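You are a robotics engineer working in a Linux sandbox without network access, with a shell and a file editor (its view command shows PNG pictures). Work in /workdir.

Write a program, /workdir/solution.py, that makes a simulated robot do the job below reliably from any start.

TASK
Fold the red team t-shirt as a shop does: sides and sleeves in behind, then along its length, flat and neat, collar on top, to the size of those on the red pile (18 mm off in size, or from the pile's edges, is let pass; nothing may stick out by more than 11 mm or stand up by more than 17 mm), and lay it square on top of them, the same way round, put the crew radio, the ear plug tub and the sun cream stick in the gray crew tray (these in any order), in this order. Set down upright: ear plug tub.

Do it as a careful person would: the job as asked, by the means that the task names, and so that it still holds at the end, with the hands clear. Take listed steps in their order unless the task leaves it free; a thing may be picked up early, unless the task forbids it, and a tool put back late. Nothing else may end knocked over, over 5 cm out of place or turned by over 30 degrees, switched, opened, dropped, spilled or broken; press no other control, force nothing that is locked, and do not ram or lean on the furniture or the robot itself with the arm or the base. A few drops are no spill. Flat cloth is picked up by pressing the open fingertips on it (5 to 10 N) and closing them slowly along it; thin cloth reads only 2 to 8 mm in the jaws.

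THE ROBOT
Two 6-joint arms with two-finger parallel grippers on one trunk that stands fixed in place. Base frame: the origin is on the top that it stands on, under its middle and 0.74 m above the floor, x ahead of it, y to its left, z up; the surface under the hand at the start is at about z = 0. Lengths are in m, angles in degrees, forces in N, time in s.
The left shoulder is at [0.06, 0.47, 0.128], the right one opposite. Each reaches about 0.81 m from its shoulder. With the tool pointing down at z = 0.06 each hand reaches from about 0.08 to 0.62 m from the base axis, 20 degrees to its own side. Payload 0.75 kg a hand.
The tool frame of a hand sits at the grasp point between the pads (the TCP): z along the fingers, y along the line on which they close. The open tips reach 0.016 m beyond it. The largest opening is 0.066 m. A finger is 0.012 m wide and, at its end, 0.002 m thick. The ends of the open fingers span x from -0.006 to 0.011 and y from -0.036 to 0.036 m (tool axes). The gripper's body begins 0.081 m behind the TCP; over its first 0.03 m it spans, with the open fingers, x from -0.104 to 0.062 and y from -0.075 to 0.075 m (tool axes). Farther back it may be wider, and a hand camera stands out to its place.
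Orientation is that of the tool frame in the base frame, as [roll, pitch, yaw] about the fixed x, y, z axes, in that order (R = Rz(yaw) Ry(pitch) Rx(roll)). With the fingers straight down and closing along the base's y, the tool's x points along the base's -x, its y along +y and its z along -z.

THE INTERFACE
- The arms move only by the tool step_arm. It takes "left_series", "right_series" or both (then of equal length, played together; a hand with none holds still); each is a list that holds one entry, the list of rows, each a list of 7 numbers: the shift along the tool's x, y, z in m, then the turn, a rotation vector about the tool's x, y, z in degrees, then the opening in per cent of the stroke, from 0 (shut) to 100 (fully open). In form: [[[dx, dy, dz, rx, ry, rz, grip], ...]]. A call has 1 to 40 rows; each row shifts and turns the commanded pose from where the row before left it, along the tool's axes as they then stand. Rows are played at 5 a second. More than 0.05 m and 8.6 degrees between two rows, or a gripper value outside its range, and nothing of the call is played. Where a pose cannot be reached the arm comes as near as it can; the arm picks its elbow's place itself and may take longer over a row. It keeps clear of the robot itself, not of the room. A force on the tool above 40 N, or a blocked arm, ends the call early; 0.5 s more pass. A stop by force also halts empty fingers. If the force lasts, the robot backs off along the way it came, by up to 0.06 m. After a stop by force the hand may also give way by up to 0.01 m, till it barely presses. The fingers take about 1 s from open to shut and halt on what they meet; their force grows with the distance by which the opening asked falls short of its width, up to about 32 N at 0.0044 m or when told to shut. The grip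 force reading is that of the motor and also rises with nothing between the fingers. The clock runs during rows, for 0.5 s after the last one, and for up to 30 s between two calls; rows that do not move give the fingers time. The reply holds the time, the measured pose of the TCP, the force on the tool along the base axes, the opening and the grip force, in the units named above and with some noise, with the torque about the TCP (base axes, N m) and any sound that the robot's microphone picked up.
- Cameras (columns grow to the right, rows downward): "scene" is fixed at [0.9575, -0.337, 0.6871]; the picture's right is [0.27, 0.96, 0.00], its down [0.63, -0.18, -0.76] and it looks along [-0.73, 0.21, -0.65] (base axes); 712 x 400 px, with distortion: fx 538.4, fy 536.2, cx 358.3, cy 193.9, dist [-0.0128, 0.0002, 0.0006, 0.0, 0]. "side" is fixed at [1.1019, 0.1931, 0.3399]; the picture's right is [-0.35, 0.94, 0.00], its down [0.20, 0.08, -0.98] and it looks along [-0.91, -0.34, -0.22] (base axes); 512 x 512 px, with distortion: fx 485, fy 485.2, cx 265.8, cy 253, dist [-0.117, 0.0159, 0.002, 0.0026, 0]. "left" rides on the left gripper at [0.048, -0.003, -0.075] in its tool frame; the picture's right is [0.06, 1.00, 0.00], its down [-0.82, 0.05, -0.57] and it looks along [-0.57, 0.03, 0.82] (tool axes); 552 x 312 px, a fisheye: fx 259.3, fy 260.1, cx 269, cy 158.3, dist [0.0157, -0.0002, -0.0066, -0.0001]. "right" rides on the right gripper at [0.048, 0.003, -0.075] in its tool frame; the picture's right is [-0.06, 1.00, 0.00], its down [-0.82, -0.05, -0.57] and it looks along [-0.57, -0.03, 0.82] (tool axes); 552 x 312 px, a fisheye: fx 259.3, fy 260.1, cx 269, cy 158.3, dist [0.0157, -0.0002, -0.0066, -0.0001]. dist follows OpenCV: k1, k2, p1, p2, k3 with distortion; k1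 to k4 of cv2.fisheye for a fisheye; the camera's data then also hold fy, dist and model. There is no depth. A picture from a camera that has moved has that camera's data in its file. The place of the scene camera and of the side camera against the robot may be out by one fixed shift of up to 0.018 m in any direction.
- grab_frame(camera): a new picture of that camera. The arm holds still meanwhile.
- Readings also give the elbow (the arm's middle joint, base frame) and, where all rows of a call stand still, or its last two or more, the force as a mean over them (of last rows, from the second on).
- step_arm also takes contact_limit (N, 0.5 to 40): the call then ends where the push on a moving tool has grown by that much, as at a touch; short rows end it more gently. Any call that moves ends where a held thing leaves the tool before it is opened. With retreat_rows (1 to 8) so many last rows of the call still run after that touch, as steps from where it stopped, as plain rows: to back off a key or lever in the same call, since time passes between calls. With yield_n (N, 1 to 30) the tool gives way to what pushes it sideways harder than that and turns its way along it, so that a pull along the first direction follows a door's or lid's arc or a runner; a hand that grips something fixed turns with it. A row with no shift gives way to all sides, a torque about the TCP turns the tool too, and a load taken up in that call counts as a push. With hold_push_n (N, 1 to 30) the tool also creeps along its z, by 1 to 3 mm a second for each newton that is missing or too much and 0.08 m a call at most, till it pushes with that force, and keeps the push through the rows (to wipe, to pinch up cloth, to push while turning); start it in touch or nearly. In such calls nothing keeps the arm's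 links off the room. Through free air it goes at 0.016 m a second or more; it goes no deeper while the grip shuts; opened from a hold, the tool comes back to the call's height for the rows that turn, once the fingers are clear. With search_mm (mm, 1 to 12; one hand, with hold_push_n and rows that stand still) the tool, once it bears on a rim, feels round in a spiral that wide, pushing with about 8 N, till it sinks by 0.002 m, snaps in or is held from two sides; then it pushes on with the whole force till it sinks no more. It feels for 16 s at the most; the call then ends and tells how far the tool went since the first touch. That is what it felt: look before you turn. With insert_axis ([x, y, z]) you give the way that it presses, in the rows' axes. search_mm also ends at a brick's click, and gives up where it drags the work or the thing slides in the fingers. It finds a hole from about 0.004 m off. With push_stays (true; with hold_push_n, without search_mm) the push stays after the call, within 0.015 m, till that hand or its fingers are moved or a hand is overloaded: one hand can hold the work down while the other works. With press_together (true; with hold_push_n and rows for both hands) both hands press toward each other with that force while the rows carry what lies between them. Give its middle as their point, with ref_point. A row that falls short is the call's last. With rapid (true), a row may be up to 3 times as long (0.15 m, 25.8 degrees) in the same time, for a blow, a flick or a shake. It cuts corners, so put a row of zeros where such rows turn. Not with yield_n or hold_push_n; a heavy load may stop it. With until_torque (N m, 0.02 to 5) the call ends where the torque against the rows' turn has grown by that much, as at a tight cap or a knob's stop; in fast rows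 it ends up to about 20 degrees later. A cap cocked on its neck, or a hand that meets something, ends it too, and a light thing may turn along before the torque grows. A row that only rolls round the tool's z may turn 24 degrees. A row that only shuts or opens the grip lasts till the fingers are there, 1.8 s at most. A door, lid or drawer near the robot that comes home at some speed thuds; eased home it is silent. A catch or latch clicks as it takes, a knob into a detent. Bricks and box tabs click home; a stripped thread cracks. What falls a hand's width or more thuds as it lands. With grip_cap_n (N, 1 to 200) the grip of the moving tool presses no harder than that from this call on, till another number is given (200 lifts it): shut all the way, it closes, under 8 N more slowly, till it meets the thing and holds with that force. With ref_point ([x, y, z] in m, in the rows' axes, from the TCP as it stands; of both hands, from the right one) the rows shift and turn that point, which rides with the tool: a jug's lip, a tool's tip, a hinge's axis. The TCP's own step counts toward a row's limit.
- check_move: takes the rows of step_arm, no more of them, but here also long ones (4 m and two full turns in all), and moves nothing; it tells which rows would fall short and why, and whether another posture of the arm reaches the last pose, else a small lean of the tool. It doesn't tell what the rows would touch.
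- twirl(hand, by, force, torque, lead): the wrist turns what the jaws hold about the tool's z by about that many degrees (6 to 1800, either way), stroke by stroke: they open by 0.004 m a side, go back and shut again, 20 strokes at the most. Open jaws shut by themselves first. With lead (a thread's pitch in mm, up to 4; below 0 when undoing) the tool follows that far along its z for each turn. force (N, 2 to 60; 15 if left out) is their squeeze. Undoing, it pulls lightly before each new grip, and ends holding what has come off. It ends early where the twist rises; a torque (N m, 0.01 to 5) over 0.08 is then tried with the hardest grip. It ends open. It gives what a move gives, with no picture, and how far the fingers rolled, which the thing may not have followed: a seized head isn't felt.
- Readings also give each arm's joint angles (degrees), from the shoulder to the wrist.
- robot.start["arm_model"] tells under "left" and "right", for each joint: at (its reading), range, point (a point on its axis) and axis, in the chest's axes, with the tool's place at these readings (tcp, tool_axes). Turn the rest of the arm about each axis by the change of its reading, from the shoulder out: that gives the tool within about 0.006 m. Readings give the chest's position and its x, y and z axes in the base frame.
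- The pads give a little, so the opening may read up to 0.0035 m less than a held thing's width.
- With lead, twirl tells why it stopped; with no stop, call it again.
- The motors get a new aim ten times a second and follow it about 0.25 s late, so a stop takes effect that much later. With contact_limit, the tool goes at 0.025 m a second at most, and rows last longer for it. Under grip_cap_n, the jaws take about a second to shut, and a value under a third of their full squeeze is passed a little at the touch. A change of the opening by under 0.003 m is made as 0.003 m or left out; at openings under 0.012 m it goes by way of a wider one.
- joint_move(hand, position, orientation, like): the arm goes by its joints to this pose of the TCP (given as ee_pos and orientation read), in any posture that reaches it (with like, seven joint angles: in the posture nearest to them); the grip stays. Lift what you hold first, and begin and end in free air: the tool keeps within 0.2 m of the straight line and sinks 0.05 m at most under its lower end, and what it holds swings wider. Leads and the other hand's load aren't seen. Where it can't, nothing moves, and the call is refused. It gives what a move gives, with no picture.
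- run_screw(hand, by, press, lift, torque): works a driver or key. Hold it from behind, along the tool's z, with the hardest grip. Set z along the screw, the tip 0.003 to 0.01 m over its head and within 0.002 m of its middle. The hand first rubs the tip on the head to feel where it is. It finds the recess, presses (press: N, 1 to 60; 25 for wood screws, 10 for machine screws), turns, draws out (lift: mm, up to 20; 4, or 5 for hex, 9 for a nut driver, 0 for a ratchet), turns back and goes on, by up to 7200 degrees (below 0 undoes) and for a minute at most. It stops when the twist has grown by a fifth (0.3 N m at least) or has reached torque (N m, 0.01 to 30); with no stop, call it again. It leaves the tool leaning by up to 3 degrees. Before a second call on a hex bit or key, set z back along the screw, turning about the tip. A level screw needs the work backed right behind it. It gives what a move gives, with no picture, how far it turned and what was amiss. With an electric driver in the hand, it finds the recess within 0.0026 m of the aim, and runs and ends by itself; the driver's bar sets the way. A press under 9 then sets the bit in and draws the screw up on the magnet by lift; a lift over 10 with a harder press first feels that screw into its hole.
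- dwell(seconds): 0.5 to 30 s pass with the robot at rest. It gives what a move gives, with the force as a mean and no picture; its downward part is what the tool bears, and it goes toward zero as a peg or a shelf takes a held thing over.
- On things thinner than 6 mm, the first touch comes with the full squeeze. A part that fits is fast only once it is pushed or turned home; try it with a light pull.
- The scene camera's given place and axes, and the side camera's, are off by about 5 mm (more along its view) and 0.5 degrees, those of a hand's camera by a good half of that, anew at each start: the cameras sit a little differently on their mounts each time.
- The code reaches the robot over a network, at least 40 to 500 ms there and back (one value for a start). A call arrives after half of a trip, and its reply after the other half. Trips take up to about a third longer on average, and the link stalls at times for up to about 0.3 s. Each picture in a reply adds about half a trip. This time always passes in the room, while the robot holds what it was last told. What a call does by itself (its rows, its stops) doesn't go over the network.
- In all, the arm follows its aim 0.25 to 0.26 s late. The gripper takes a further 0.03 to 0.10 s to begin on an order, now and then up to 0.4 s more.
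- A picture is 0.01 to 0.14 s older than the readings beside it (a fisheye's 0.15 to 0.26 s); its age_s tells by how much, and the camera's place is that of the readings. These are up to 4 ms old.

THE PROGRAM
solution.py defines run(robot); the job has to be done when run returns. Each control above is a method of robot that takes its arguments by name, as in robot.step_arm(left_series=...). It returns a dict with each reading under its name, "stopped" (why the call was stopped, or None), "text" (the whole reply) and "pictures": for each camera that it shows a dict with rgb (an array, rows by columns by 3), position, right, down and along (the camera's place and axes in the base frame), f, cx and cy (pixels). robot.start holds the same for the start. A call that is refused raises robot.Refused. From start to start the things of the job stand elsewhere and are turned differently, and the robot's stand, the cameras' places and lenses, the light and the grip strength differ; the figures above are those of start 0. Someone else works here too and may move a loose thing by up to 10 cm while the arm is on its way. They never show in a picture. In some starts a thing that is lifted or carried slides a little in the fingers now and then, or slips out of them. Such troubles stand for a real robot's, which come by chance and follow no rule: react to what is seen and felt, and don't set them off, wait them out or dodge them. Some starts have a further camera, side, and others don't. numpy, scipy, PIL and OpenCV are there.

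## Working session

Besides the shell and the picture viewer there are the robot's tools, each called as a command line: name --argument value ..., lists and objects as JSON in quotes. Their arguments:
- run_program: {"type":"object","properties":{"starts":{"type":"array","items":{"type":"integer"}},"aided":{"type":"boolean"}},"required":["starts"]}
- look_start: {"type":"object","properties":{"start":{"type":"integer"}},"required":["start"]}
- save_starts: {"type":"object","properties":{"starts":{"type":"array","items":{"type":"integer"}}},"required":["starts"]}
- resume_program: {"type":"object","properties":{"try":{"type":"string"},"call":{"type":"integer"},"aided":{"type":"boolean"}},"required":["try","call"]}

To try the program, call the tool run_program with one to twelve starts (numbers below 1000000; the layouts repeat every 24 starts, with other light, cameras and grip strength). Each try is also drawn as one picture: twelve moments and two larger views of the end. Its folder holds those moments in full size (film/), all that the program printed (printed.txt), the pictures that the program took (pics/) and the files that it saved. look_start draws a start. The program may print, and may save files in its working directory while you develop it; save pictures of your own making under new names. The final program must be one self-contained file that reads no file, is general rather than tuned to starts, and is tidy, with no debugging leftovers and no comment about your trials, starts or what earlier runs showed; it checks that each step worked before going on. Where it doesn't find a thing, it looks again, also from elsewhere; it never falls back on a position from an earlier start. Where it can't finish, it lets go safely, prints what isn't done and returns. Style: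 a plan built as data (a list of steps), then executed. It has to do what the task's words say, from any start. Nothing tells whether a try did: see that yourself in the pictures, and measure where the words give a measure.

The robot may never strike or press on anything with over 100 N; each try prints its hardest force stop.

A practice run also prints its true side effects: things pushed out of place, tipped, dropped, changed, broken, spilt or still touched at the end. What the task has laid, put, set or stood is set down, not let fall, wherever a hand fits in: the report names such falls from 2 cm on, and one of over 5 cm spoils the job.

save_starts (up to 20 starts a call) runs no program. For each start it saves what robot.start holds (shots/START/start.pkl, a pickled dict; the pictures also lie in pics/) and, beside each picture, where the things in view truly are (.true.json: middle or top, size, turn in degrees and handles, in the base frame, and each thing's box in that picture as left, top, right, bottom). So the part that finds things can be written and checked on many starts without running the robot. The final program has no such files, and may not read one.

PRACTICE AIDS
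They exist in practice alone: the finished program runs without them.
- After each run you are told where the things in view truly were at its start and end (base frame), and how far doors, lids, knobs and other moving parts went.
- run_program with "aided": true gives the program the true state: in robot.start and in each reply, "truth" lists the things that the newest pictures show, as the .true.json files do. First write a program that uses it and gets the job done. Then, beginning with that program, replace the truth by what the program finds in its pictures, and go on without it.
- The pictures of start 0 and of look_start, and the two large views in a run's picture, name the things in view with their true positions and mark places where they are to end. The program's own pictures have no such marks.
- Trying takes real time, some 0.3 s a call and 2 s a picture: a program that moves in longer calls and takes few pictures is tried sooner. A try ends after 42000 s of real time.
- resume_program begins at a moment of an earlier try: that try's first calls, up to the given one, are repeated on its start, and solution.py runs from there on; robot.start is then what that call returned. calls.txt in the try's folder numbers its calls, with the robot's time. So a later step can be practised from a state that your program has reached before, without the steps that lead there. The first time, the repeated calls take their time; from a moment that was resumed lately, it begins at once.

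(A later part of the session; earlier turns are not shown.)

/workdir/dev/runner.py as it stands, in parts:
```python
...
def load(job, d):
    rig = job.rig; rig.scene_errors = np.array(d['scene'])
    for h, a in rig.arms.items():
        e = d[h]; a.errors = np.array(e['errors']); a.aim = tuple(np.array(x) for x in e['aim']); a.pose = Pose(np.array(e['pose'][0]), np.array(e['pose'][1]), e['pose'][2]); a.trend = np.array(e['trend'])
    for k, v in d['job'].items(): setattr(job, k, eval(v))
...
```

```bash
cd /workdir && cat src/30_vision.py src/40_calibrate.py
```

```text
# ---------------------------------------------------------------- pictures

Colour = namedtuple("Colour", "hue hue_spread saturation value dark_channel contrast")
RED = Colour(-3, 13, (0.36, 1), (0.15, 2), 1, 1.7)
ORANGE = Colour(18, 7, (0.5, 1), (0.25, 2), 2, 1.7)
YELLOW = Colour(49, 10, (0.45, 1), (0.3, 2), 2, 1.3)
BLUE = Colour(225, 25, (0.33, 1), (0.16, 2), 0, 1.7)
GRAY = Colour(222, 45, (0.04, 0.25), (0.22, 0.8), 1, 1.15)


class View:
    """A picture with its camera, whose place is corrected by what is known of the errors."""

    def __init__(self, rig, camera, picture):
        self.rig, self.camera, self.picture = rig, camera, picture
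        rgb = cv2.GaussianBlur(picture["rgb"].astype(np.float32), (0, 0), 0.8)
        self.rgb = rgb / np.median(rgb[rgb.min(-1) >= np.percentile(rgb.min(-1), 85)], 0)   # the table is white
        self.hsv = cv2.cvtColor(self.rgb, cv2.COLOR_RGB2HSV)
        self.given = (np.asarray(picture["position"], float),
                      np.column_stack([picture["right"], picture["down"], picture["along"]]))
        if camera in HANDS:
            arm = rig.arms[camera]
            tcp, axes = arm.read(rig.reply)
            self.joints = arm.inverse(tcp, axes)
            self.given = axes.T @ (self.given[0] - tcp), axes.T @ self.given[1]
        self.focal = np.array([picture["f"], picture.get("fy", picture["f"])])
        self.centre = np.array([picture["cx"], picture["cy"]])
        self.lens = np.asarray(picture.get("dist", np.zeros(5)), float)
        self.fisheye = picture.get("model") == "fisheye"

    def place(self, errors=None):
        """The camera's true position and axes."""
        position, axes = self.given
        if self.camera not in HANDS:
            errors = self.rig.scene_errors if errors is None else errors
            return position + errors[:3], axes @ turn(errors[3:])
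        arm = self.rig.arms[self.camera]
        errors = arm.errors if errors is None else errors
        tcp, tool = arm.true_tcp(self.joints, errors)
        return tcp + tool @ (position + errors[9:12]), tool @ turn(errors[12:15]) @ axes

    def rays(self, pixels):
        """Unit rays through pixels, in the camera's axes."""
        flat = (np.asarray(pixels, float).reshape(-1, 2) - self.centre) / self.focal
        if not len(flat):
            return np.zeros((0, 3))
        if not self.fisheye:
            flat = cv2.undistortPoints(flat[:, None], np.eye(3), self.lens)[:, 0]
            return unit(np.c_[flat, np.ones(len(flat))])
        angle = radius = np.linalg.norm(flat, axis=1)
        for _ in range(6):
            angle = radius / np.polyval([*self.lens[3::-1], 1], angle ** 2)
        return np.c_[unit(flat) * np.sin(angle)[:, None], np.cos(angle)]

    def pixels(self, points):
        """Pixels of points in the base frame; far outside the picture for those behind the camera."""
        position, axes = self.place()
        own = (np.asarray(points, float) - position) @ axes
        angle = np.arctan2(np.linalg.norm(own[..., :2], axis=-1), own[..., 2])[..., None]
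        if self.fisheye:
            flat = unit(own[..., :2]) * angle * np.polyval([*self.lens[3::-1], 1], angle ** 2)
        else:
            k1, k2, p1, p2, k3 = self.lens
            a, b = np.moveaxis(own[..., :2] / np.maximum(own[..., 2:], 1e-3), -1, 0)
            r2 = a * a + b * b
            gain = np.polyval([k3, k2, k1, 1], r2)
            flat = np.stack([a * gain + 2 * p1 * a * b + p2 * (r2 + 2 * a * a),
                             b * gain + 2 * p2 * a * b + p1 * (r2 + 2 * b * b)], -1)
        return np.where(angle < (1.3 if self.fisheye else 0.85), flat * self.focal + self.centre, -1e4)

    def on_level(self, rays, z, errors=None):
        """Where rays meet the level z."""
        position, axes = self.place(errors)
        rays = rays @ axes.T
        return position[:2] + rays[:, :2] * ((z - position[2]) / np.minimum(rays[:, 2], -0.02))[:, None]

    def sample(self, image, points):
        """Values of an image of this view at points of the base frame; 0 outside it."""
        pixels = self.pixels(points).astype(np.float32)
        return cv2.remap(image.astype(np.float32), pixels[..., 0], pixels[..., 1], cv2.INTER_LINEAR)

    def pale(self):
        return (self.hsv[..., 1] < 0.2) & (self.hsv[..., 2] > 0.45)

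    def mask(self, colour):
        """Where the picture has this colour, with what the colour encloses."""
        hue, saturation, value = np.moveaxis(self.hsv, -1, 0)
        inside = np.abs((hue - colour.hue + 180) % 360 - 180) < colour.hue_spread
        for level, (low, high) in ((saturation, colour.saturation), (value, colour.value)):
            inside &= (low <= level) & (level <= high)
        return ndimage.binary_fill_holes(ndimage.binary_opening(inside))

    def edge(self, colour):
        """Pixels, to a fraction, where a colour ends against something paler, and their outward ways."""
        mask = self.mask(colour)
        contours = cv2.findContours(mask.astype(np.uint8), cv2.RETR_EXTERNAL, cv2.CHAIN_APPROX_NONE)[0]
        pixels = np.vstack([np.zeros((0, 2), int)] + [c[:, 0] for c in contours if len(c) > 30])
        slope = np.gradient(cv2.GaussianBlur(mask.astype(np.float32), (0, 0), 2.0))
        outward = -unit(np.stack(slope[::-1], -1)[pixels[:, 1], pixels[:, 0]])
        steps = np.arange(-5, 6.01, 0.25)
        across = pixels[:, None] + steps[:, None] * outward[:, None]
        light = ndimage.map_coordinates(self.rgb[..., colour.dark_channel], [across[..., 1], across[..., 0]], order=1)
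        inside, outside = light[:, :8], light[:, -10:]
        clear = ((outside.mean(1) > np.maximum(0.33, colour.contrast * inside.mean(1))) & (inside.min(1) > 0)
                 & (outside.min(1) > 0.8 * outside.mean(1)))
        rise = np.gradient(light, axis=1)
        rise = np.maximum(rise - 0.5 * rise.max(1, keepdims=True), 0)
        return (pixels + outward * ((rise * steps).sum(1) / (rise.sum(1) + 1e-9))[:, None])[clear], outward[clear]


def look_from(rig, poses):
    """Bring the hands to these poses and take a picture with each."""
    rig.move({hand: [pose] for hand, pose in poses.items()}, speed=TRAVEL, rest=2)
    return [rig.look(hand) for hand in poses]


# ---------------------------------------------------------------- outlines
# An outline has one row for each corner, clockwise as seen from above:
# its place, and the lowest and highest level at which the thing is that wide.

Fit = namedtuple("Fit", "values misfit seen")


def prism(corners, low, high):
    return np.c_[corners, np.broadcast_to([low, high], (len(corners), 2))]


def placed(outline, frame):
    return np.c_[frame.to_table(outline[:, :2]), outline[:, 2:]]


def match_outline(views, colour, outline, yaws, taken=()):
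    """The rough place of a large thing and how well it matches there, 1 at best.

    It is not sought inside the outlines that other things have taken.
    """
    step, corner, half = 0.005, np.array([-0.5, -1.2]), 110
    x, y = np.meshgrid(corner[0] + step * np.arange(360), corner[1] + step * np.arange(480), indexing="ij")
    grid = np.stack([x, y, np.full_like(x, outline[:, 3].mean())], -1)
    evidence = np.clip(sum(view.sample(np.where(view.mask(colour), 1, -1 * view.pale()), grid) for view in views), -1, 1)

    def filled(image, cells, value):
        return cv2.fillPoly(image, [np.round(cells[:, ::-1]).astype(np.int32)], value)

    for other in taken:
        filled(evidence, (other[:, :2] - corner) / step, -1)
    matches = []
    for yaw in yaws:
        inside = filled(np.zeros((2 * half, 2 * half), np.float32), placed(outline, Frame(0, 0, yaw))[:, :2] / step + half, 1)
        template = 2 * inside - cv2.dilate(inside, np.ones((9, 9), np.uint8))
        scores = cv2.matchTemplate(evidence, template, cv2.TM_CCORR) / np.abs(template).sum()
        cell = np.array(np.unravel_index(scores.argmax(), scores.shape))
        matches.append((Frame(*(corner + step * (cell + half)), yaw), scores.max()))
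    return max(matches, key=lambda match: match[1])


def fit_outline(views, colour, outline_for, start, spread):
    """Fit the values of outline_for to where the colour ends in the views.

    Also gives the median misfit in mm and the share of the outline that is seen where it should be.
    """
    level, edges = outline_for(start)[:, 2:].mean(), []
    for view in views:
        pixels, outward = view.edge(colour)
        rays = view.rays(pixels)
        points = view.on_level(rays, level)
        outward = unit(view.on_level(view.rays(pixels + outward), level) - points)
        keep = rays @ view.place()[1][2] < -0.5
        edges.append((view, rays[keep], points[keep], outward[keep]))

    def normals(outline):
        return unit(np.roll(outline, -1, 0) - outline)[:, 1::-1] * [-1, 1]

    def pairs_at(values):
        outline = outline_for(values)
        levels = np.minimum(outline, np.roll(outline, -1, 0))[:, 2:]
        sides, crossings = [], []
        for view, rays, points, outward in edges:
            distances = side_distances(points, outline[:, :2]) + (outward @ normals(outline[:, :2]).T < 0.7)
            keep, side = distances.min(1) < 0.035, distances.argmin(1)
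            sides.append(side[keep])
            crossings.append(np.stack([view.on_level(rays[keep], z) for z in levels[side[keep]].T], 1))
        return np.concatenate(sides), np.concatenate(crossings)

    def residuals_for(values):
        side, crossings = pairs_at(values)

        def residuals(values):
            corners = outline_for(values)[:, :2]
            return 1000 * ((crossings - corners[side, None]) * normals(corners)[side, None]).sum(-1).min(1)
        return residuals

    values, misfit = robust_fit(residuals_for, start, spread, [20, 20, 14, 10, 7, 5, 4, 3, 2, 2, 1.5, 1.5])
    close = pairs_at(values)[1][np.abs(misfit) < 4].reshape(-1, 2)
    if len(close) < 20:
        return Fit(values, np.inf, 0.0)
    gaps = np.linalg.norm(points_along(outline_for(values)[:, :2])[:, None] - close, axis=-1).min(1)
    return Fit(values, np.median(np.abs(misfit)), np.mean(gaps < 0.006))


def fit_place(views, colour, outline, guess):
    """Fit a rigid outline. The fit's values are its frame."""
    fit = fit_outline(views, colour, lambda values: placed(outline, Frame(*values)), astuple(guess), [0.03, 0.03, 20])
    return fit._replace(values=Frame(*fit.values))


# ---------------------------------------------------------------- the shirt as it lies

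# One half of the shirt's pattern: u from the collar's tips to the hem, v across.
HALF_PATTERN = np.array([(0.0175, 0), (0.0155, 0.0241), (0.0088, 0.0469), (0, 0.0573), (0.0125, 0.0705),
                         (0.0503, 0.1688), (0.1198, 0.2854), (0.2239, 0.2199), (0.2067, 0.182), (0.5036, 0.182)])
SHIRT_LENGTH, BODY_HALF_WIDTH = HALF_PATTERN[-1]
SLEEVE_HALF_WIDTH = HALF_PATTERN[:, 1].max()
SHOULDER_U = 0.025
CLOTH_Z = 0.003
FOLD_HEIGHT = 0.016


@dataclass
class Shirt:
    """The shirt on a level, with its frame between the collar's tips.

    edges holds for each side that is folded in (1 left, -1 right) how far its fold lies
    from the frame's axis at the shoulder, half way down and at the far end.
    """
    frame: Frame
    length: float = SHIRT_LENGTH
    edges: dict = field(default_factory=dict)
    skew: float = 0.0
    level: float = 0.0

    def stations(self):
        return np.linspace(SHOULDER_U, self.length, 3)

    def edge(self, side, u):
        return np.interp(u, self.stations(), self.edges[side])

    def own_outline(self):
        doubled = self.length < 0.75 * SHIRT_LENGTH
        halves = []
        for side in (1, -1):
            half = prism(HALF_PATTERN, CLOTH_Z, CLOTH_Z)
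            if side in self.edges:
                top = FOLD_HEIGHT * (2 if doubled else 1) - 0.006
                half = np.vstack([half[:5], prism(np.c_[self.stations(), self.edges[side]], 0.006, top)])
            half[-1, 0] = self.length + side * self.skew
            halves.append(half * [1, side, 1, 1] + [0, 0, self.level, self.level])
        return np.vstack([halves[0], halves[1][:0:-1]])

    def outline(self):
        return placed(self.own_outline(), self.frame)

    def values(self):
        return np.concatenate([astuple(self.frame), [self.length, self.skew], *self.edges.values()])

    def with_values(self, values):
        return replace(self, frame=Frame(*values[:3]), length=values[3], skew=values[4],
                       edges=dict(zip(self.edges, values[5:].reshape(-1, 3))))

    def centred(self):
        """The same shirt with its axis midway between two side folds."""
        if len(self.edges) < 2:
            return self
        line = np.polyfit(self.stations(), (self.edges[1] - self.edges[-1]) / 2, 1)
        frame = Frame(*self.frame.at(0, line[1])[:2], self.frame.yaw + np.degrees(line[0]))
        edges = {side: edge - side * np.polyval(line, self.stations()) for side, edge in self.edges.items()}
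        return replace(self, frame=frame, edges=edges, skew=self.skew + line[0] * self.edges[1][-1])


def fit_shirt(views, guess):
    """Fit the place and the folds of a shirt. The fit's values are that shirt."""
    spread = [0.02, 0.02, 4, 0.02, 0.004] + [0.008] * 3 * len(guess.edges)
    fit = fit_outline(views, RED, lambda values: guess.with_values(values).outline(), guess.values(), spread)
    return fit._replace(values=guess.with_values(fit.values).centred())


def find_shirt(job, expected):
    """Look at the shirt from both sides, and from elsewhere if need be, and note how it lies."""
    rig, views = job.rig, []
    for shift, height, yaw in ((0, 0.22, 90), (-0.08, 0.26, 50), (0.06, 0.18, 100)):
        poses = {}
        for hand, arm in rig.arms.items():
            v = 0.06 + (expected.edges[arm.side][1] if arm.side in expected.edges else BODY_HALF_WIDTH)
            poses[hand] = Pose(expected.frame.at(expected.length / 2 + shift, arm.side * v, height),
                               tool_axes(expected.frame.yaw - arm.side * yaw, 8), STROKE)
        views += look_from(rig, poses)
        fit = fit_shirt(views, expected)
        if fit.seen < 0.6:
            yaws = expected.frame.yaw + np.arange(-20, 21, 4)
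            frame, _ = match_outline(views, RED, expected.own_outline(), yaws, [placed(PILE_OUTLINE, job.pile)])
            fit = fit_shirt(views, replace(expected, frame=frame))
        if fit.seen >= 0.6:
            job.shirt = fit.values
            return job.shirt
    raise Failed("the shirt does not have the outline that it should have")


# ---------------------------------------------------------------- calibration on the open shirt

# Looks for the left hand, mirrored for the right: u, v, height, yaw, lean, roll.
SEARCH_LOOKS = [(0.20, 0.18, 0.24, -20, -10, 0), (0.34, 0.24, 0.26, -60, -5, 0), (0.20, 0.36, 0.28, 0, -10, 0)]
CALIBRATION_LOOKS = [(0.10, 0.14, 0.22, 0, -15, 0), (0.16, 0.20, 0.13, 35, 0, 0), (0.05, 0.06, 0.08, 0, 0, 0),
                     (0.16, 0.16, 0.12, -40, 0, 22), (0.26, 0.20, 0.17, -85, 0, 0), (0.36, 0.22, 0.10, -110, 10, 0),
                     (0.38, 0.16, 0.09, -20, 15, -20), (0.30, 0.14, 0.18, 10, 5, 0)]


def look_with_each_hand(rig, frame, looks):
    views = []
    for hand, arm in rig.arms.items():
        for u, v, z, yaw, lean, roll in looks:
            axes = tool_axes(frame.yaw + yaw * arm.side, lean, roll * arm.side)
            views += look_from(rig, {hand: Pose(frame.at(u, v * arm.side, z), axes, STROKE)})
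        rig.park([hand])
    return views


def calibrate(rig, views, rough):
    """Fit the open shirt's frame and the errors of both arms and the scene camera to the shirt's outline."""
    count, pattern = len(Arm.ERROR_SPREAD), Shirt(rough).own_outline()[:, :2]
    share = {"left": slice(3, 3 + count), "right": slice(3 + count, 3 + 2 * count), "scene": slice(3 + 2 * count, None)}
    edges = [(view, view.rays(view.edge(RED)[0][::4])) for view in views]

    def residuals_for(x):
        pairs = []
        for view, rays in edges:
            errors = x[share[view.camera]]
            distances = side_distances(Frame(*x[:3]).to_own(view.on_level(rays, CLOTH_Z, errors)), pattern)
            keep = (distances.min(1) < 0.04) & (rays @ view.place(errors)[1][2] < -0.35)
            pairs.append((view, rays[keep], distances.argmin(1)[keep]))

        def residuals(x):
            corners = np.c_[Frame(*x[:3]).to_table(pattern), np.full(len(pattern), CLOTH_Z)]
            out = []
            for view, rays, side in pairs:
                position, axes = view.place(x[share[view.camera]])
                planes = unit(np.cross(corners - position, np.roll(corners, -1, 0) - position)) @ axes
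                out.append((rays * planes[side]).sum(1) * view.focal[0])
            return np.concatenate(out)
        return residuals

    spread = np.r_[0.05, 0.05, 5, Arm.ERROR_SPREAD, Arm.ERROR_SPREAD, [0.012] * 3, [0.5] * 3]
    start = np.r_[astuple(rough), np.zeros(len(spread) - 3)]
    x, misfit = robust_fit(residuals_for, start, spread, [16, 16, 12, 8, 8, 6, 4, 4, 3, 2, 2, 1.5, 1, 1, 0.7, 0.7, 0.7])
    if len(misfit) < 400 or np.median(np.abs(misfit)) > 0.5:
        return None
    rig.scene_errors = x[share["scene"]]
    for arm in rig.arms.values():
        joints = arm.joints_for(arm.pose)
        arm.errors = x[share[arm.name]]
        tcp, axes = arm.true_tcp(joints)
        arm.pose = Pose(tcp + TIP * axes[:, 2], axes, arm.pose.opening)
    return Frame(*x[:3])


def find_open_shirt(job):
    rig, base = job.rig, Frame(0, 0, 0)
    for hand, arm in rig.arms.items():
        rig.jump(hand, arm.rest_pose)
    for look in SEARCH_LOOKS:
        views = [rig.look("scene")] + look_with_each_hand(rig, base, [look])
        rough, score = match_outline(views, RED, Shirt(base).own_outline(), range(-30, 31, 3))
        frame = score > 0.5 and calibrate(rig, views + look_with_each_hand(rig, rough, CALIBRATION_LOOKS), rough)
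        if frame:
            job.shirt = Shirt(frame)
            return
    raise Failed("no open shirt is to be seen")
```

```bash
cd /workdir && cat src/70_tray.py src/80_plan.py src/90_run.py dev/runner.py dev/b.sh dev/go.sh dev/sv.py
```

```text
# ---------------------------------------------------------------- the things for the tray

# A way in which a thing can rest: the corners of its coloured body and of its white cap, if it has one.
# What is not round from above has its length along u. grip_z is that of the fingertips over its foot.
Shape = namedtuple("Shape", "solids round grip_z")
# The slot is its place in the tray, whose u points away from the robot.
Thing = namedtuple("Thing", "name colour width force slot shapes")
Place = namedtuple("Place", "frame shape")


def rounded_box(half_length, half_width, corner):
    return np.array([(u * (half_length - corner * a), v * (half_width - corner * b))
                     for u, v in ((1, 1), (1, -1), (-1, -1), (-1, 1)) for a, b in ((1, 0), (0, 1))[::u * v]])


def solid(corners, low, high):
    return np.array([(*corner[:2], z) for corner in corners for z in (low, high)])


def capped_cylinder(radius, cap_radius, cap_z, height, grip_z):
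    """Its shapes, upright and lying."""
    circle = np.array([heading(angle) for angle in range(0, 360, 15)])
    solids = [solid(radius * circle, 0, cap_z), solid(cap_radius * circle, cap_z, height)]
    return [Shape(solids, True, grip_z), Shape([s[:, ::-1] + [-height / 2, 0, cap_radius] for s in solids], False, 0.005)]


STICK = Thing("sun cream stick", ORANGE, 0.035, 12, (-0.045, -0.048), capped_cylinder(0.017, 0.018, 0.054, 0.07, 0.022))
TUB = Thing("ear plug tub", BLUE, 0.041, 12, (0.042, -0.044), capped_cylinder(0.0197, 0.021, 0.029, 0.045, 0.012))
RADIO = Thing("crew radio", YELLOW, 0.052, 25, (0, 0.032), [Shape([solid(rounded_box(0.045, 0.026, 0.006), 0.002, 0.027)], False, 0.005)])
THINGS = (STICK, TUB, RADIO)
TRAY_OUTLINE = prism(rounded_box(0.089, 0.089, 0.008), 0.026, 0.03)
TRAY_HEIGHT, TRAY_FLOOR, TRAY_INSIDE = 0.03, 0.004, 0.087
TRAY_LOOKS = [(0.26, -0.35, 0.28, 0, -10), (0.40, -0.30, 0.26, 0, 0), (0.30, -0.15, 0.28, 0, -10),
              (0.32, -0.50, 0.28, 0, -10), (0.44, -0.48, 0.24, 80, 0), (0.16, -0.30, 0.26, 0, -10)]


def solids_at(place):
    return [np.c_[place.frame.to_table(points[:, :2]), points[:, 2]] for points in place.shape.solids]


def top_of(place):
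    return max(points[:, 2].max() for points in place.shape.solids)


def silhouette(view, place):
    """How much of each pixel a thing's coloured body would cover."""
    canvas = np.zeros(2 * np.array(view.rgb.shape[:2]), np.uint8)
    for points, shade in sorted(zip(solids_at(place), (255, 0)), key=lambda s: -np.linalg.norm(s[0].mean(0) - view.place()[0])):
        cv2.fillConvexPoly(canvas, cv2.convexHull(np.round(32 * view.pixels(points) + 8).astype(np.int32)), shade, shift=4)
    return cv2.resize(canvas, view.rgb.shape[1::-1], interpolation=cv2.INTER_AREA) / np.float32(255)


def fit_silhouette(view, patch, shape, yaw):
    """The place at which the shape covers a patch of the picture best, and how well, 1 at best."""
    open_to_view = patch | (view.hsv[..., 2] > 0.2)

    def middle(image):
        return view.on_level(view.rays(ndimage.center_of_mass(image)[::-1]), shape.solids[0][:, 2].mean())[0]

    spot = target = middle(patch)
    for _ in range(3):
        drawn = silhouette(view, Place(Frame(*spot, yaw), shape))
        if drawn.any():
            spot = spot + 0.8 * (target - middle(drawn))

    def place(x):
        return Place(Frame(*(spot + x[:2] / 200), yaw + (0 if shape.round else 15 * x[2])), shape)

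    def misfit(x):
        drawn = silhouette(view, place(x))
        return -drawn[patch].sum() / (patch.sum() + drawn[open_to_view].sum() - drawn[patch].sum())

    best = optimize.minimize(misfit, np.zeros(3), method="Nelder-Mead",
                             options={"initial_simplex": np.eye(4, 3), "xatol": 0.05, "fatol": 0.003})
    return place(best.x), -best.fun


def spot_thing(view, thing):
    """Where and how the thing rests in this view, or None."""
    labels, count = ndimage.label(view.mask(thing.colour))
    patches = []
    for patch in (labels == label for label in range(1, count + 1)):
        points = view.on_level(view.rays(np.argwhere(patch)[:, ::-1]), 0.02)
        if len(points) > 50 and np.ptp(points, axis=0).max() < 0.15 and np.linalg.norm(points.mean(0) - [0.3, -0.3]) < 0.45:
            patches.append(patch)
    fits = []
    for shape in thing.shapes:
        yaws = [0] if shape.round else range(0, 180 * len(shape.solids), 60)
        fits += [fit_silhouette(view, patch, shape, yaw) for patch in patches for yaw in yaws]
        if any(match > 0.8 for _, match in fits):
            break
    return max((fit for fit in fits if fit[1] > 0.6), key=lambda fit: fit[1], default=[None])[0]


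def spot_tray(view):
    rough, score = match_outline([view], GRAY, TRAY_OUTLINE, range(-45, 45, 5))
    fit = fit_place([view], GRAY, TRAY_OUTLINE, rough)
    return fit.values if score > 0.3 and fit.seen > 0.6 else None


def survey(job, sought):
    """Look from one place after another till the tray and the sought thing have been seen."""
    job.tray = job.places[sought.name] = None
    for x, y, z, yaw, lean in TRAY_LOOKS:
        view, = look_from(job.rig, {"right": Pose(np.array([x, y, z]), tool_axes(yaw, lean), STROKE)})
        job.tray = job.tray or spot_tray(view)
        for thing in THINGS:
            job.places[thing.name] = spot_thing(view, thing) or job.places.get(thing.name)
        if job.tray and job.places[sought.name]:
            return job.places[sought.name]
    raise Failed(f"the {sought.name if job.tray else 'tray'} is not to be seen")


def in_tray(job, place):
    return np.abs(job.tray.to_own(np.vstack(solids_at(place)))).max() < TRAY_INSIDE


def obstacles(job, thing):
    """Points round the tray and round each of the other things, with their heights."""
    others = [job.places[other.name] for other in THINGS if other is not thing and job.places.get(other.name)]
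    return [(points_along(placed(TRAY_OUTLINE, job.tray)[:, :2]), TRAY_HEIGHT)] + [
        (points_along(cv2.convexHull(np.vstack(solids_at(place))[:, :2].astype(np.float32))[:, 0], 30), top_of(place) + TRAY_FLOOR)
        for place in others]


def gap(points, others):
    return np.linalg.norm(points[:, None, :2] - others[:, :2], axis=-1).min()


def hand_yaw(job, thing, place):
    """The yaw at which the open fingers have most room round the thing, and the hand reaches it well."""
    arm, frame = job.rig.arms["right"], place.frame
    if not place.shape.round:
        return (frame.yaw + 70) % 180 - 70

    def merit(yaw):
        fingers = Frame(frame.x, frame.y, yaw).to_table([(0, 0.036), (0, -0.036), (0, 0.052), (0, -0.052)])
        room = min(0.022, *(gap(fingers, points) for points, _ in obstacles(job, thing)))
        return room - arm.lean_to_reach(frame.at(0, 0, 0.04), yaw) / 3000 - abs(yaw - 15) / 3e4
    return max(range(-60, 91, 10), key=merit)


def holds(rig, thing):
    return -0.007 < rig.width("right") - thing.width < 0.005


def take(job, thing):
    """Grip the thing, once a last look from close by has it where it was.

    Gives the hand's pose as it would be with the thing on the bare table, or None.
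    """
    rig, arm, place = job.rig, job.rig.arms["right"], job.places[thing.name]
    for _ in range(4):
        yaw = hand_yaw(job, thing, place)
        lean = arm.lean_to_reach(place.frame.at(0, 0, 0.04), yaw)
        above = Pose(place.frame.at(0, 0, max(top_of(place) + 0.03, 0.09)) - 0.035 * heading(yaw), tool_axes(yaw, lean), STROKE)
        rig.move({"right": [above._replace(tip=above.tip + 0.03 * UP)]}, speed=TRAVEL)
        expected, place = place, spot_thing(*look_from(rig, {"right": above}), thing)
        if not place:
            return None
        job.places[thing.name] = place
        if np.linalg.norm(place.frame.at(0, 0) - expected.frame.at(0, 0)) < 0.015 and place.shape is expected.shape:
            break
    yaw = yaw if place.shape.round else hand_yaw(job, thing, place)
    floor = TRAY_FLOOR if in_tray(job, place) else 0
    axes = tool_axes(yaw, lean)
    grip = Pose(place.frame.at(0, 0, floor + place.shape.grip_z) + (0.002 + 0.012 * np.tan(np.radians(lean))) * heading(yaw), axes, STROKE)
    rig.move({"right": [grip._replace(tip=grip.tip + (top_of(place) + 0.015 - place.shape.grip_z) * UP), grip]}, speed=0.07, rest=1)
    rig.run({"right": [grip._replace(opening=0)] * 3}, grip_cap_n=thing.force)
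    return grip._replace(tip=grip.tip - floor * UP, opening=0) if holds(rig, thing) else None


def set_down(job, thing, grip):
    """Carry the thing just high enough to its slot, and set it on the tray's floor."""
    rig, place = job.rig, job.places[thing.name]
    slot = Frame(*job.tray.at(*thing.slot)[:2], job.tray.yaw)
    rotation = turn(UP * (hand_yaw(job, thing, place._replace(frame=slot)) - np.degrees(np.arctan2(-grip.axes[0, 1], grip.axes[1, 1]))))
    goal = Pose(slot.at(0, 0, TRAY_FLOOR) + rotation @ (grip.tip - place.frame.at(0, 0)), rotation @ grip.axes, 0)
    way = np.linspace(place.frame.at(0, 0), slot.at(0, 0), 20)
    lift = 0.016 + max([TRAY_HEIGHT] + [height for points, height in obstacles(job, thing) if gap(way, points) < thing.width / 2 + 0.014])
    rig.move({"right": [grip._replace(tip=grip.tip + lift * UP)]}, speed=0.08)
    rig.move({"right": [goal._replace(tip=goal.tip + (lift - TRAY_FLOOR) * UP)]}, speed=0.12, rest=1)
    if holds(rig, thing):
        rig.move({"right": [goal._replace(tip=goal.tip - 0.002 * UP)]}, speed=0.05, rest=2)


def raise_hand(rig, hand):
    """Open the fingers just enough and go straight up."""
    arm = rig.arms[hand]
    rig.move({hand: [Pose(None, None, max(arm.pose.opening, min(rig.width(hand) + 0.018, STROKE)))]}, rest=2)
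    rig.move({hand: [Pose(np.array([*arm.pose.tip[:2], max(arm.pose.tip[2], 0.12)]))]}, speed=0.12)


def put_in_tray(job, thing):
    rig = job.rig
    for _ in range(6):
        if in_tray(job, survey(job, thing)):
            return
        try:
            grip = take(job, thing)
            if grip:
                set_down(job, thing, grip)
            raise_hand(rig, "right")
        except Failed as trouble:
            print(f"{thing.name}: {trouble}; trying again")
            raise_hand(rig, "right")
            rig.jump("right", rig.arms["right"].rest_pose)
    raise Failed(f"the {thing.name} does not stay in the fingers or in the tray")


def check_tray(job):
    for thing in THINGS:
        put_in_tray(job, thing)


# ---------------------------------------------------------------- the plan

@dataclass
class Job:
    """The robot and what has been seen of the things."""
    rig: Rig
    shirt: Shirt = None
    pile: Frame = None
    pile_home: Frame = None
    pile_outline: np.ndarray = field(default_factory=PILE_OUTLINE.copy)
    tray: Frame = None
    places: dict = field(default_factory=dict)


Step = namedtuple("Step", "name what action arguments needs")

PLAN = [
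    Step("shirt", "find the open shirt", find_open_shirt, (), None),
    Step("pile", "find the pile", note_pile, (), "shirt"),
    Step("right", "fold the right side and sleeve in behind", fold_side, (-1,), "pile"),
    Step("left", "fold the left side and sleeve in behind", fold_side, (1,), "right"),
    Step("length", "fold the shirt along its length", fold_length, (), "left"),
    Step("fetch", "bring the pile within reach of both hands", fetch_pile, (), "length"),
    Step("lay", "lay the shirt square on the pile", lay_on_pile, (), "fetch"),
    Step("return", "push the pile back to its place", return_pile, (), "length"),
    Step("stick", "put the sun cream stick in the tray", put_in_tray, (STICK,), "shirt"),
    Step("tub", "stand the ear plug tub in the tray", put_in_tray, (TUB,), "shirt"),
    Step("radio", "put the crew radio in the tray", put_in_tray, (RADIO,), "shirt"),
    Step("tray", "see that all three are in the tray", check_tray, (), "shirt"),
]


def let_go(rig):
    """Lower what the hands hold, open them and bring them clear."""
    for hand, arm in rig.arms.items():
        try:
            if arm.pose.opening == 0 and rig.width(hand) >= CLOTH_IN_JAWS:
                rig.play(rig.route({hand: [Pose(arm.pose.tip * [1, 1, 0] + 0.01 * UP)]}, speed=0.05), contact_limit=12)
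            raise_hand(rig, hand)
            rig.jump(hand, arm.rest_pose)
        except (Failed, rig.robot.Refused) as trouble:
            print(f"The {hand} hand could not be brought clear: {trouble}")


def run(robot):
    job, done = Job(Rig(robot)), {None}
    for step in PLAN:
        if step.needs not in done:
            print(f"Not done: {step.what}")
            continue
        try:
            step.action(job, *step.arguments)
            done.add(step.name)
        except (Failed, robot.Refused) as trouble:
            print(f"Not done: {step.what} ({trouble})")
            let_go(job.rig)

# ======================= dev runner =======================
import pickle, json, time, sys
from numpy import array
np.set_printoptions(linewidth=200, suppress=True, precision=4)
T0 = time.time(); VIEWS = []; CK = None; ONLY = None; STOP = None; SNAP = True; VERBOSE = True
LOG = open('log.txt', 'w')
def P(*a):
    print(*a, file=LOG, flush=True)
    if str(a[0]).startswith(('Not done', '== end', '   STOP', '   REFUSED')): print(*a, flush=True)
def mm(x): return np.round(np.asarray(x, float) * 1e3).astype(int).tolist()
def fr(f): return f'({f.x*1e3:.0f},{f.y*1e3:.0f},{f.yaw:.1f})' if f else 'None'
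def sh(s): return f'{fr(s.frame)} len {s.length*1e3:.0f} skew {s.skew*1e3:.0f} ' + ' '.join(f'{k}:{mm(v)}' for k, v in s.edges.items())
class Counted:
    def __init__(s, robot, n=0): s._r = robot; s.n = n; s.start = robot.start; s.Refused = robot.Refused; s.truth = robot.start.get('truth')
    def __getattr__(s, name):
        f = getattr(s._r, name)
        def g(*a, **k):
            s.n += 1
            try: r = f(*a, **k)
            except s._r.Refused as e: P('   REFUSED', name, e); raise
            if r.get('truth'): s.truth = r['truth']
            if r.get('stopped') or 'out of reach' in r['text']: P('   STOP', s.n, name, r.get('stopped'), '|', r['text'][:300].replace('\n', ' '))
            if r.get('sound') or r.get('heard'): P('   SOUND', s.n, r.get('sound') or r.get('heard'))
            return r
        return g
def say(rig, tag, hands=HANDS):
    L = rig.reply
    P(f"   {tag} #{rig.robot.n} t={L['time_s']:.1f} " + ' | '.join(f"{h[0]} {mm(rig.where(h).tip)} e{mm(rig.where(h).tip-rig.arms[h].pose.tip)} F{np.round(L[h+'_ft_force']).astype(int).tolist()} w{L[h+'_width']*1e3:.1f}" for h in hands))
def _wrap():
    g = globals()
    look0, play0, fs0, fp0, st0, mo0 = Rig.look, Rig.play, g['fit_shirt'], g['fit_place'], g['spot_thing'], g['match_outline']
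    def look(rig, camera):
        v = look0(rig, camera); p, A = v.place(); c = dict(v.picture); c['position'] = p; c['right'], c['down'], c['along'] = A.T; c['name'] = camera; c['truth'] = rig.robot.truth; c['call'] = rig.robot.n
        VIEWS.append(c); return v
    def play(rig, rows, **o):
        r = play0(rig, rows, **o)
        if VERBOSE and min(p[-1].tip[2] for p in rows.values()) < 0.075 or any(rig.arms[h].pose.opening == 0 for h in rows): say(rig, sys._getframe(3).f_code.co_name[:10] if sys._getframe(2).f_code.co_name == 'move' else sys._getframe(2).f_code.co_name[:10], list(rows))
        return r
    def fs(views, guess):
        f = fs0(views, guess); P(f'   shirt guess {sh(guess)}\n   shirt fit   {sh(f.values)} misfit {f.misfit:.1f} seen {f.seen:.2f} [view {len(VIEWS)-1}]'); return f
    def fp(views, colour, outline, guess):
        f = fp0(views, colour, outline, guess); P(f"   {'pile' if colour is RED else 'tray'} guess {fr(guess)} fit {fr(f.values)} misfit {f.misfit:.1f} seen {f.seen:.2f} [view {len(VIEWS)-1}]"); return f
    def st(view, thing):
        r = st0(view, thing); P(f"   spot {thing.name} {fr(r.frame) + ('' if r.shape is thing.shapes[0] else ' LYING') if r else None} [view {len(VIEWS)-1}]"); return r
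    def mo(*a, **k):
        r = mo0(*a, **k); P(f'   match {fr(r[0])} {r[1]:.2f}'); return r
    Rig.look, Rig.play, g['fit_shirt'], g['fit_place'], g['spot_thing'], g['match_outline'] = look, play, fs, fp, st, mo
def snap(rig, cams=('scene', 'side')):
    for c in cams:
        if c in rig.robot.start['pictures'] or c == 'scene':
            try: rig.look(c)
            except rig.robot.Refused: pass
def save(job, name, done):
    rig = job.rig
    with np.printoptions(precision=17, suppress=False):
        d = dict(call=rig.robot.n, done=sorted(x for x in done if x), scene=rig.scene_errors.tolist(), job={k: repr(getattr(job, k)) for k in ('shirt', 'pile', 'pile_home')})
    for h, a in rig.arms.items():
        d[h] = dict(errors=a.errors.tolist(), aim=[x.tolist() for x in a.aim], pose=[a.pose.tip.tolist(), a.pose.axes.tolist(), float(a.pose.opening)], trend=a.trend.tolist())
    json.dump(d, open(f'ck_{name}.json', 'w'))
def load(job, d):
    rig = job.rig; rig.scene_errors = np.array(d['scene'])
    for h, a in rig.arms.items():
        e = d[h]; a.errors = np.array(e['errors']); a.aim = tuple(np.array(x) for x in e['aim']); a.pose = Pose(np.array(e['pose'][0]), np.array(e['pose'][1]), e['pose'][2]); a.trend = np.array(e['trend'])
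    for k, v in d['job'].items(): setattr(job, k, eval(v))
def truths(rig):
    for t in rig.robot.truth or []:
        if t['name'] == 'red team t-shirt': P('   TRUE shirt corners', [mm(p) for p in t['corners']], 'own', [mm(p) for p in t['own_corners']], 'neck', mm(t['neck']), 'top', t['top_z'])
        elif any(k in t['name'] for k in ('folded', 'pile', 'tray', 'radio', 'tub', 'stick')) and 'centre' in t: P('   TRUE', t['name'], mm(t['centre']), t.get('yaw'), t.get('tilt', ''))
def run(robot):
    _wrap()
    job, done = Job(Rig(Counted(robot, CK['call'] if CK else 0))), {None}
    if CK: load(job, CK); done |= set(CK['done'])
    for step in PLAN:
        if step.name in done or (ONLY and step.name not in ONLY): continue
        if step.needs not in done and not ONLY: P('Not done:', step.what); continue
        P(f"== {step.name} t={job.rig.reply['time_s']:.0f} real={time.time()-T0:.0f} call={job.rig.robot.n}"); VIEWS.clear(); ok = True
        try:
            step.action(job, *step.arguments); done.add(step.name)
        except (Failed, robot.Refused) as trouble:
            P(f'Not done: {step.what} ({trouble})'); ok = False; snap(job.rig); let_go(job.rig)
        finally:
            if SNAP and step.name not in ('shirt', 'pile', 'stick', 'tub', 'radio'): snap(job.rig); truths(job.rig)
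            pickle.dump(VIEWS, open(step.name + '.pkl', 'wb')); save(job, step.name, done)
        if step.name == 'shirt' and ok: P('   open shirt', sh(job.shirt))
        if step.name == STOP or (not ok and STOP): break
    P(f"== end t={job.rig.reply['time_s']:.0f} real={time.time()-T0:.0f} call={job.rig.robot.n}")
#!/bin/bash
# b.sh 'settings' [checkpoint.json] [extra.py]
cd /workdir
cat src/[0-9]*.py dev/runner.py > solution.py
if [ -n "$2" ]; then echo "CK = json.loads(r'''$(cat $2)''')" >> solution.py; python3 -c "import json;print('resume at call',json.load(open('$2'))['call'])"; fi
echo "$1" >> solution.py
if [ -n "$3" ]; then cat $3 >> solution.py; fi
python3 -m py_compile solution.py; date
#!/bin/bash
# go.sh cols H items... : show the newest run
cd /workdir; date; R=$(ls runs | tail -1 | cut -c1-3); rm -f view/a.png; python3 dev/sv.py $R "$@"
import sys, glob, pickle, cv2, numpy as np, os
sys.path.insert(0,'dev'); from cam import *
# sv.py run cols H item...   item = [run/]tag:index[,index..][:o[:z]] (o = ortho)   env B, CR
run,cols,H=sys.argv[1],int(sys.argv[2]),int(sys.argv[3])
B=[float(x) for x in os.environ.get('B','0.05,0.68,-0.25,0.35').split(',')]
CR=os.environ.get('CR')
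ims=[]
for it in sys.argv[4:]:
    r=run
    if '/' in it: r,it=it.split('/')
    d=sorted(glob.glob(f'runs/{r}*') or glob.glob(f'runs/{run[:3]}_start{r}'))[0]
    p=it.split(':'); vs=pickle.load(open(f'{d}/{p[0]}.pkl','rb'))
    for i in (range(len(vs)) if len(p)<2 or p[1]=='' else [int(x) for x in p[1].split(',')]):
        if i>=len(vs): continue
        c=vs[i]; im=c['rgb']
        if len(p)>2: im=ortho(c,im,*B,z=float(p[3]) if len(p)>3 else 0.004,res=(B[1]-B[0])/H)
        elif CR and c['name'] in ('scene','side'):
            P=project(c,[[x,y,z] for x in B[:2] for y in B[2:] for z in (0,float(CR))]); lo=np.maximum(P.min(0),0).astype(int); hi=P.max(0).astype(int)
            im=im[lo[1]:hi[1],lo[0]:hi[0]]
        im=cv2.resize(im,(int(im.shape[1]*H/im.shape[0]),H),interpolation=cv2.INTER_CUBIC)
        im=np.clip(255*(im/255.)**0.8*(1.15 if im.mean()<110 else 1.0),0,255).astype(np.uint8)[:,:,::-1].copy()
        cv2.putText(im,f'{d[5:].replace("_start","/")} {p[0]}:{i} {c["name"]}',(4,H-8),0,0.5,(0,255,255),1); ims.append(im)
rows=[np.hstack(ims[i:i+cols]) for i in range(0,len(ims),cols)]
W=max(r.shape[1] for r in rows)
cv2.imwrite('view/a.png',np.vstack([np.pad(r,((0,0),(0,W-r.shape[1]),(0,0))) for r in rows]))
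```

View /workdir/start0/pics/000_scene.png

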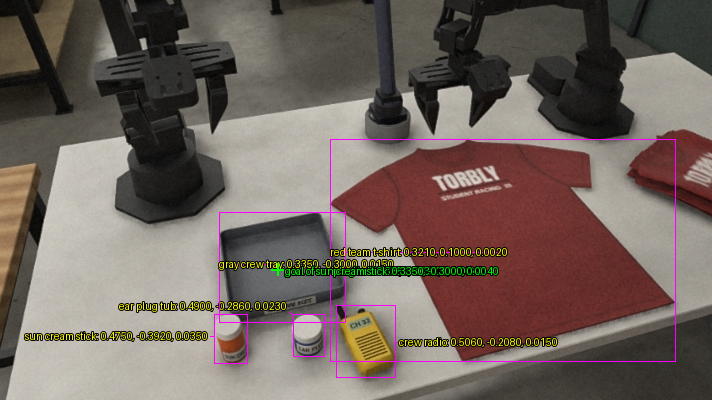

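```bash
cd /workdir && dev/b.sh "STOP='lay'" runs/042_start101/ck_left.json && python3 -c "
import json;d=json.load(open('runs/042_start101/ck_left.json'));print(d['job'],d['done'])"
```

```text
resume at call 72
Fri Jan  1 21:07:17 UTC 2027
{'shirt': 'Shirt(frame=Frame(x=np.float64(0.07659431660438196), y=np.float64(0.03278381977036028), yaw=np.float64(-1.353002973825092)), length=np.float64(0.49302089678512595), edges={-1: array([0.09711484891951892, 0.09904621574148643, 0.11126780371908672]), 1: array([0.09582697654418466, 0.10162196049215495, 0.10997993134375247])}, skew=np.float64(-0.00129397789319254), level=0.0)', 'pile': 'Frame(x=np.float64(0.3827582195193927), y=np.float64(0.47711324700707675), yaw=np.float64(4.1154778139961925))', 'pile_home': 'Frame(x=np.float64(0.3827582195193927), y=np.float64(0.47711324700707675), yaw=np.float64(4.1154778139961925))'} ['left', 'pile', 'right', 'shirt']
```

resume_program --try "042_start101" --call 72 --aided true

```text
start 101: the program ran to its end; ended at 274 s after 65 calls; force stops 0; side effects: te pile was pushed out of place; picture: runs/043_start101/film.png
truly, at the start (base frame, m): red team t-shirt middle [0.321, 0.05, 0.002], its own corners (two of the hem, then the upper outer ends) [[0.581, -0.132, 0.002], [0.581, 0.232, 0.003], [0.194, 0.324, 0.003], [0.194, -0.224, 0.003]], the middle of its top edge [0.097, 0.05, 0.002], 100% lying open; crew radio middle [0.503, -0.244, 0.015], turned 109.0 degrees; gray crew tray top [0.335, -0.35, 0.004], turned 90.0 degrees; ear plug tub middle [0.556, -0.337, 0.023], turned 82.0 degrees; sun cream stick middle [0.512, -0.41, 0.035], turned 86.0 degrees; folded team t-shirt middle [0.386, 0.475, 0.031], turned 94.0 degrees; folded team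 t-shirt middle [0.386, 0.469, 0.01], turned 92.0 degrees; gray crew tray middle [0.335, -0.35, 0.015], turned 90.0 degrees
truly, at the end (base frame, m): red team t-shirt middle [0.259, 0.025, 0.015], its own corners (two of the hem, then the upper outer ends) [[0.331, -0.023, 0.001], [0.313, 0.066, 0.001], [0.209, -0.035, 0.019], [0.222, 0.082, 0.017]], the middle of its top edge [0.127, 0.021, 0.002], 26% lying open; crew radio middle [0.503, -0.244, 0.015], turned 109.0 degrees; gray crew tray top [0.335, -0.35, 0.004], turned 90.0 degrees; ear plug tub middle [0.556, -0.337, 0.023], turned 82.0 degrees; sun cream stick middle [0.512, -0.41, 0.035], turned 86.0 degrees; gray crew tray middle [0.335, -0.35, 0.015], turned 90.0 degrees
Not done: bring the pile within reach of both hands (the pile is not to be seen)
== end t=272 real=524 call=137
```

```bash
cd /workdir && cut -c1-230 runs/043_start101/log.txt && B=0.03,0.68,-0.2,0.6 CR=0.1 dev/go.sh 3 330 length fetch
```

```text
== length t=135 real=286 call=72
   pinch #74 t=139.2 l [325, 102, 27] e[1, -1, 0] F[1, 0, 2] w40.2 | r [317, -44, 31] e[-2, 2, 4] F[1, 1, 4] w40.2
   pinch #75 t=143.8 l [325, 102, 15] e[1, 0, 2] F[2, -1, -4] w6.2 | r [319, -45, 15] e[-1, 1, 2] F[0, 2, -5] w4.7
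   fold_lengt #76 t=148.5 l [326, 104, 22] e[-3, 0, 2] F[-5, 3, 2] w6.2 | r [323, -46, 23] e[-3, 2, 3] F[-4, -3, 2] w4.7
   shirt guess (87,33,-1.4) len 245 skew 0 -1:[99, 100, 101] 1:[98, 101, 103]
   shirt fit   (105,26,-0.8) len 238 skew -0 -1:[90, 102, 103] 1:[86, 109, 99] misfit 1.4 seen 0.90 [view 1]
   TRUE shirt corners [[348, 126, 20], [137, 124, 5], [132, -69, 11], [342, -74, 23]] own [[331, -23, 1], [313, 66, 1], [209, -35, 19], [222, 82, 17]] neck [127, 21, 2] top 0.038
   TRUE crew radio [503, -244, 15] 109.0 0
   TRUE ear plug tub [556, -337, 23] 82.0 0
   TRUE sun cream stick [512, -410, 35] 86.0 0
   TRUE gray crew tray [335, -350, 15] 90.0 0
   TRUE folded team t-shirt [386, 475, 31] 94.0 0
   TRUE folded team t-shirt [386, 469, 10] 92.0 0
== fetch t=159 real=421 call=83
   pile guess (383,477,4.1) fit (383,477,4.2) misfit 0.6 seen 0.96 [view 0]
   push_pile #86 t=171.1 l [334, 604, 7] e[-1, -1, 1] F[0, 1, 3] w0.0
   push_pile #87 t=174.8 l [407, 455, 9] e[0, 4, 3] F[-7, 2, 4] w0.0
   push_pile #88 t=176.4 l [403, 482, 130] e[0, -4, 0] F[0, 0, -4] w0.0
   pile guess (396,348,12.6) fit (423,349,9.8) misfit 0.6 seen 0.93 [view 1]
   push_pile #91 t=184.6 l [414, 474, 8] e[-2, -1, 2] F[1, 1, 3] w0.0
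   push_pile #92 t=188.1 l [445, 412, 9] e[2, 10, 3] F[-8, 4, 8] w0.0
   push_pile #93 t=189.8 l [443, 434, 129] e[1, -3, -1] F[0, 0, -4] w0.0
   pile guess (426,301,7.6) fit (438,305,1.9) misfit 0.7 seen 0.94 [view 2]
   push_pile #96 t=196.9 l [296, 288, 7] e[1, 1, 1] F[0, -1, 2] w0.0
   push_pile #97 t=200.4 l [385, 279, 6] e[-1, -1, 0] F[-5, 3, 1] w0.0
   push_pile #98 t=202.1 l [353, 278, 132] e[1, 2, 2] F[1, -1, -4] w0.0
   pile guess (503,308,7.1) fit (505,309,9.9) misfit 0.9 seen 0.65 [view 3]
   push_pile #101 t=209.2 l [515, 438, 9] e[0, 1, 3] F[1, 0, 3] w0.0
   push_pile #102 t=212.7 l [526, 296, 13] e[5, 17, 7] F[-3, 5, 6] w0.0
   push_pile #103 t=214.4 l [521, 312, 131] e[-2, -3, 1] F[2, 0, -4] w0.0
   pile guess (504,179,2.0) fit (496,192,-2.2) misfit 1.2 seen 0.60 [view 4]
   match (485,205,-10.0) 0.27
   match (490,190,0.0) 0.83
   pile guess (490,190,0.0) fit (496,192,-2.5) misfit 1.1 seen 0.61 [view 7]
   push_pile #112 t=230.9 l [491, 318, 7] e[2, -3, 1] F[1, 0, 3] w0.0
   push_pile #113 t=234.4 l [511, 172, 11] e[9, 10, 5] F[-8, 8, 7] w0.0
   push_pile #114 t=236.1 l [501, 196, 132] e[-3, -2, 2] F[0, 0, -3] w0.0
   pile guess (485,62,2.1) fit (509,65,-6.7) misfit 1.1 seen 0.65 [view 8]
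   push_pile #117 t=243.3 l [536, 186, 8] e[0, -1, 2] F[2, 0, 2] w0.0
   push_pile #118 t=246.8 l [469, 134, 13] e[7, 7, 7] F[10, -3, 0] w0.0
   push_pile #119 t=248.5 l [466, 159, 133] e[0, -2, 3] F[1, -1, -2] w0.0
   pile guess (500,20,-1.5) fit (485,30,10.1) misfit 1.7 seen 0.48 [view 9]
   match (485,20,15.0) 0.28
   match (485,45,15.0) 0.40
   match (465,70,0.0) 0.28
Not done: bring the pile within reach of both hands (the pile is not to be seen)
   TRUE shirt corners [[348, 126, 20], [137, 124, 5], [132, -69, 11], [342, -74, 23]] own [[331, -23, 1], [313, 66, 1], [209, -35, 19], [222, 82, 17]] neck [127, 21, 2] top 0.038
   TRUE crew radio [503, -244, 15] 109.0 0
   TRUE ear plug tub [556, -337, 23] 82.0 0
   TRUE sun cream stick [512, -410, 35] 86.0 0
   TRUE gray crew tray [335, -350, 15] 90.0 0
== end t=272 real=524 call=137
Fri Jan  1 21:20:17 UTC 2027
```

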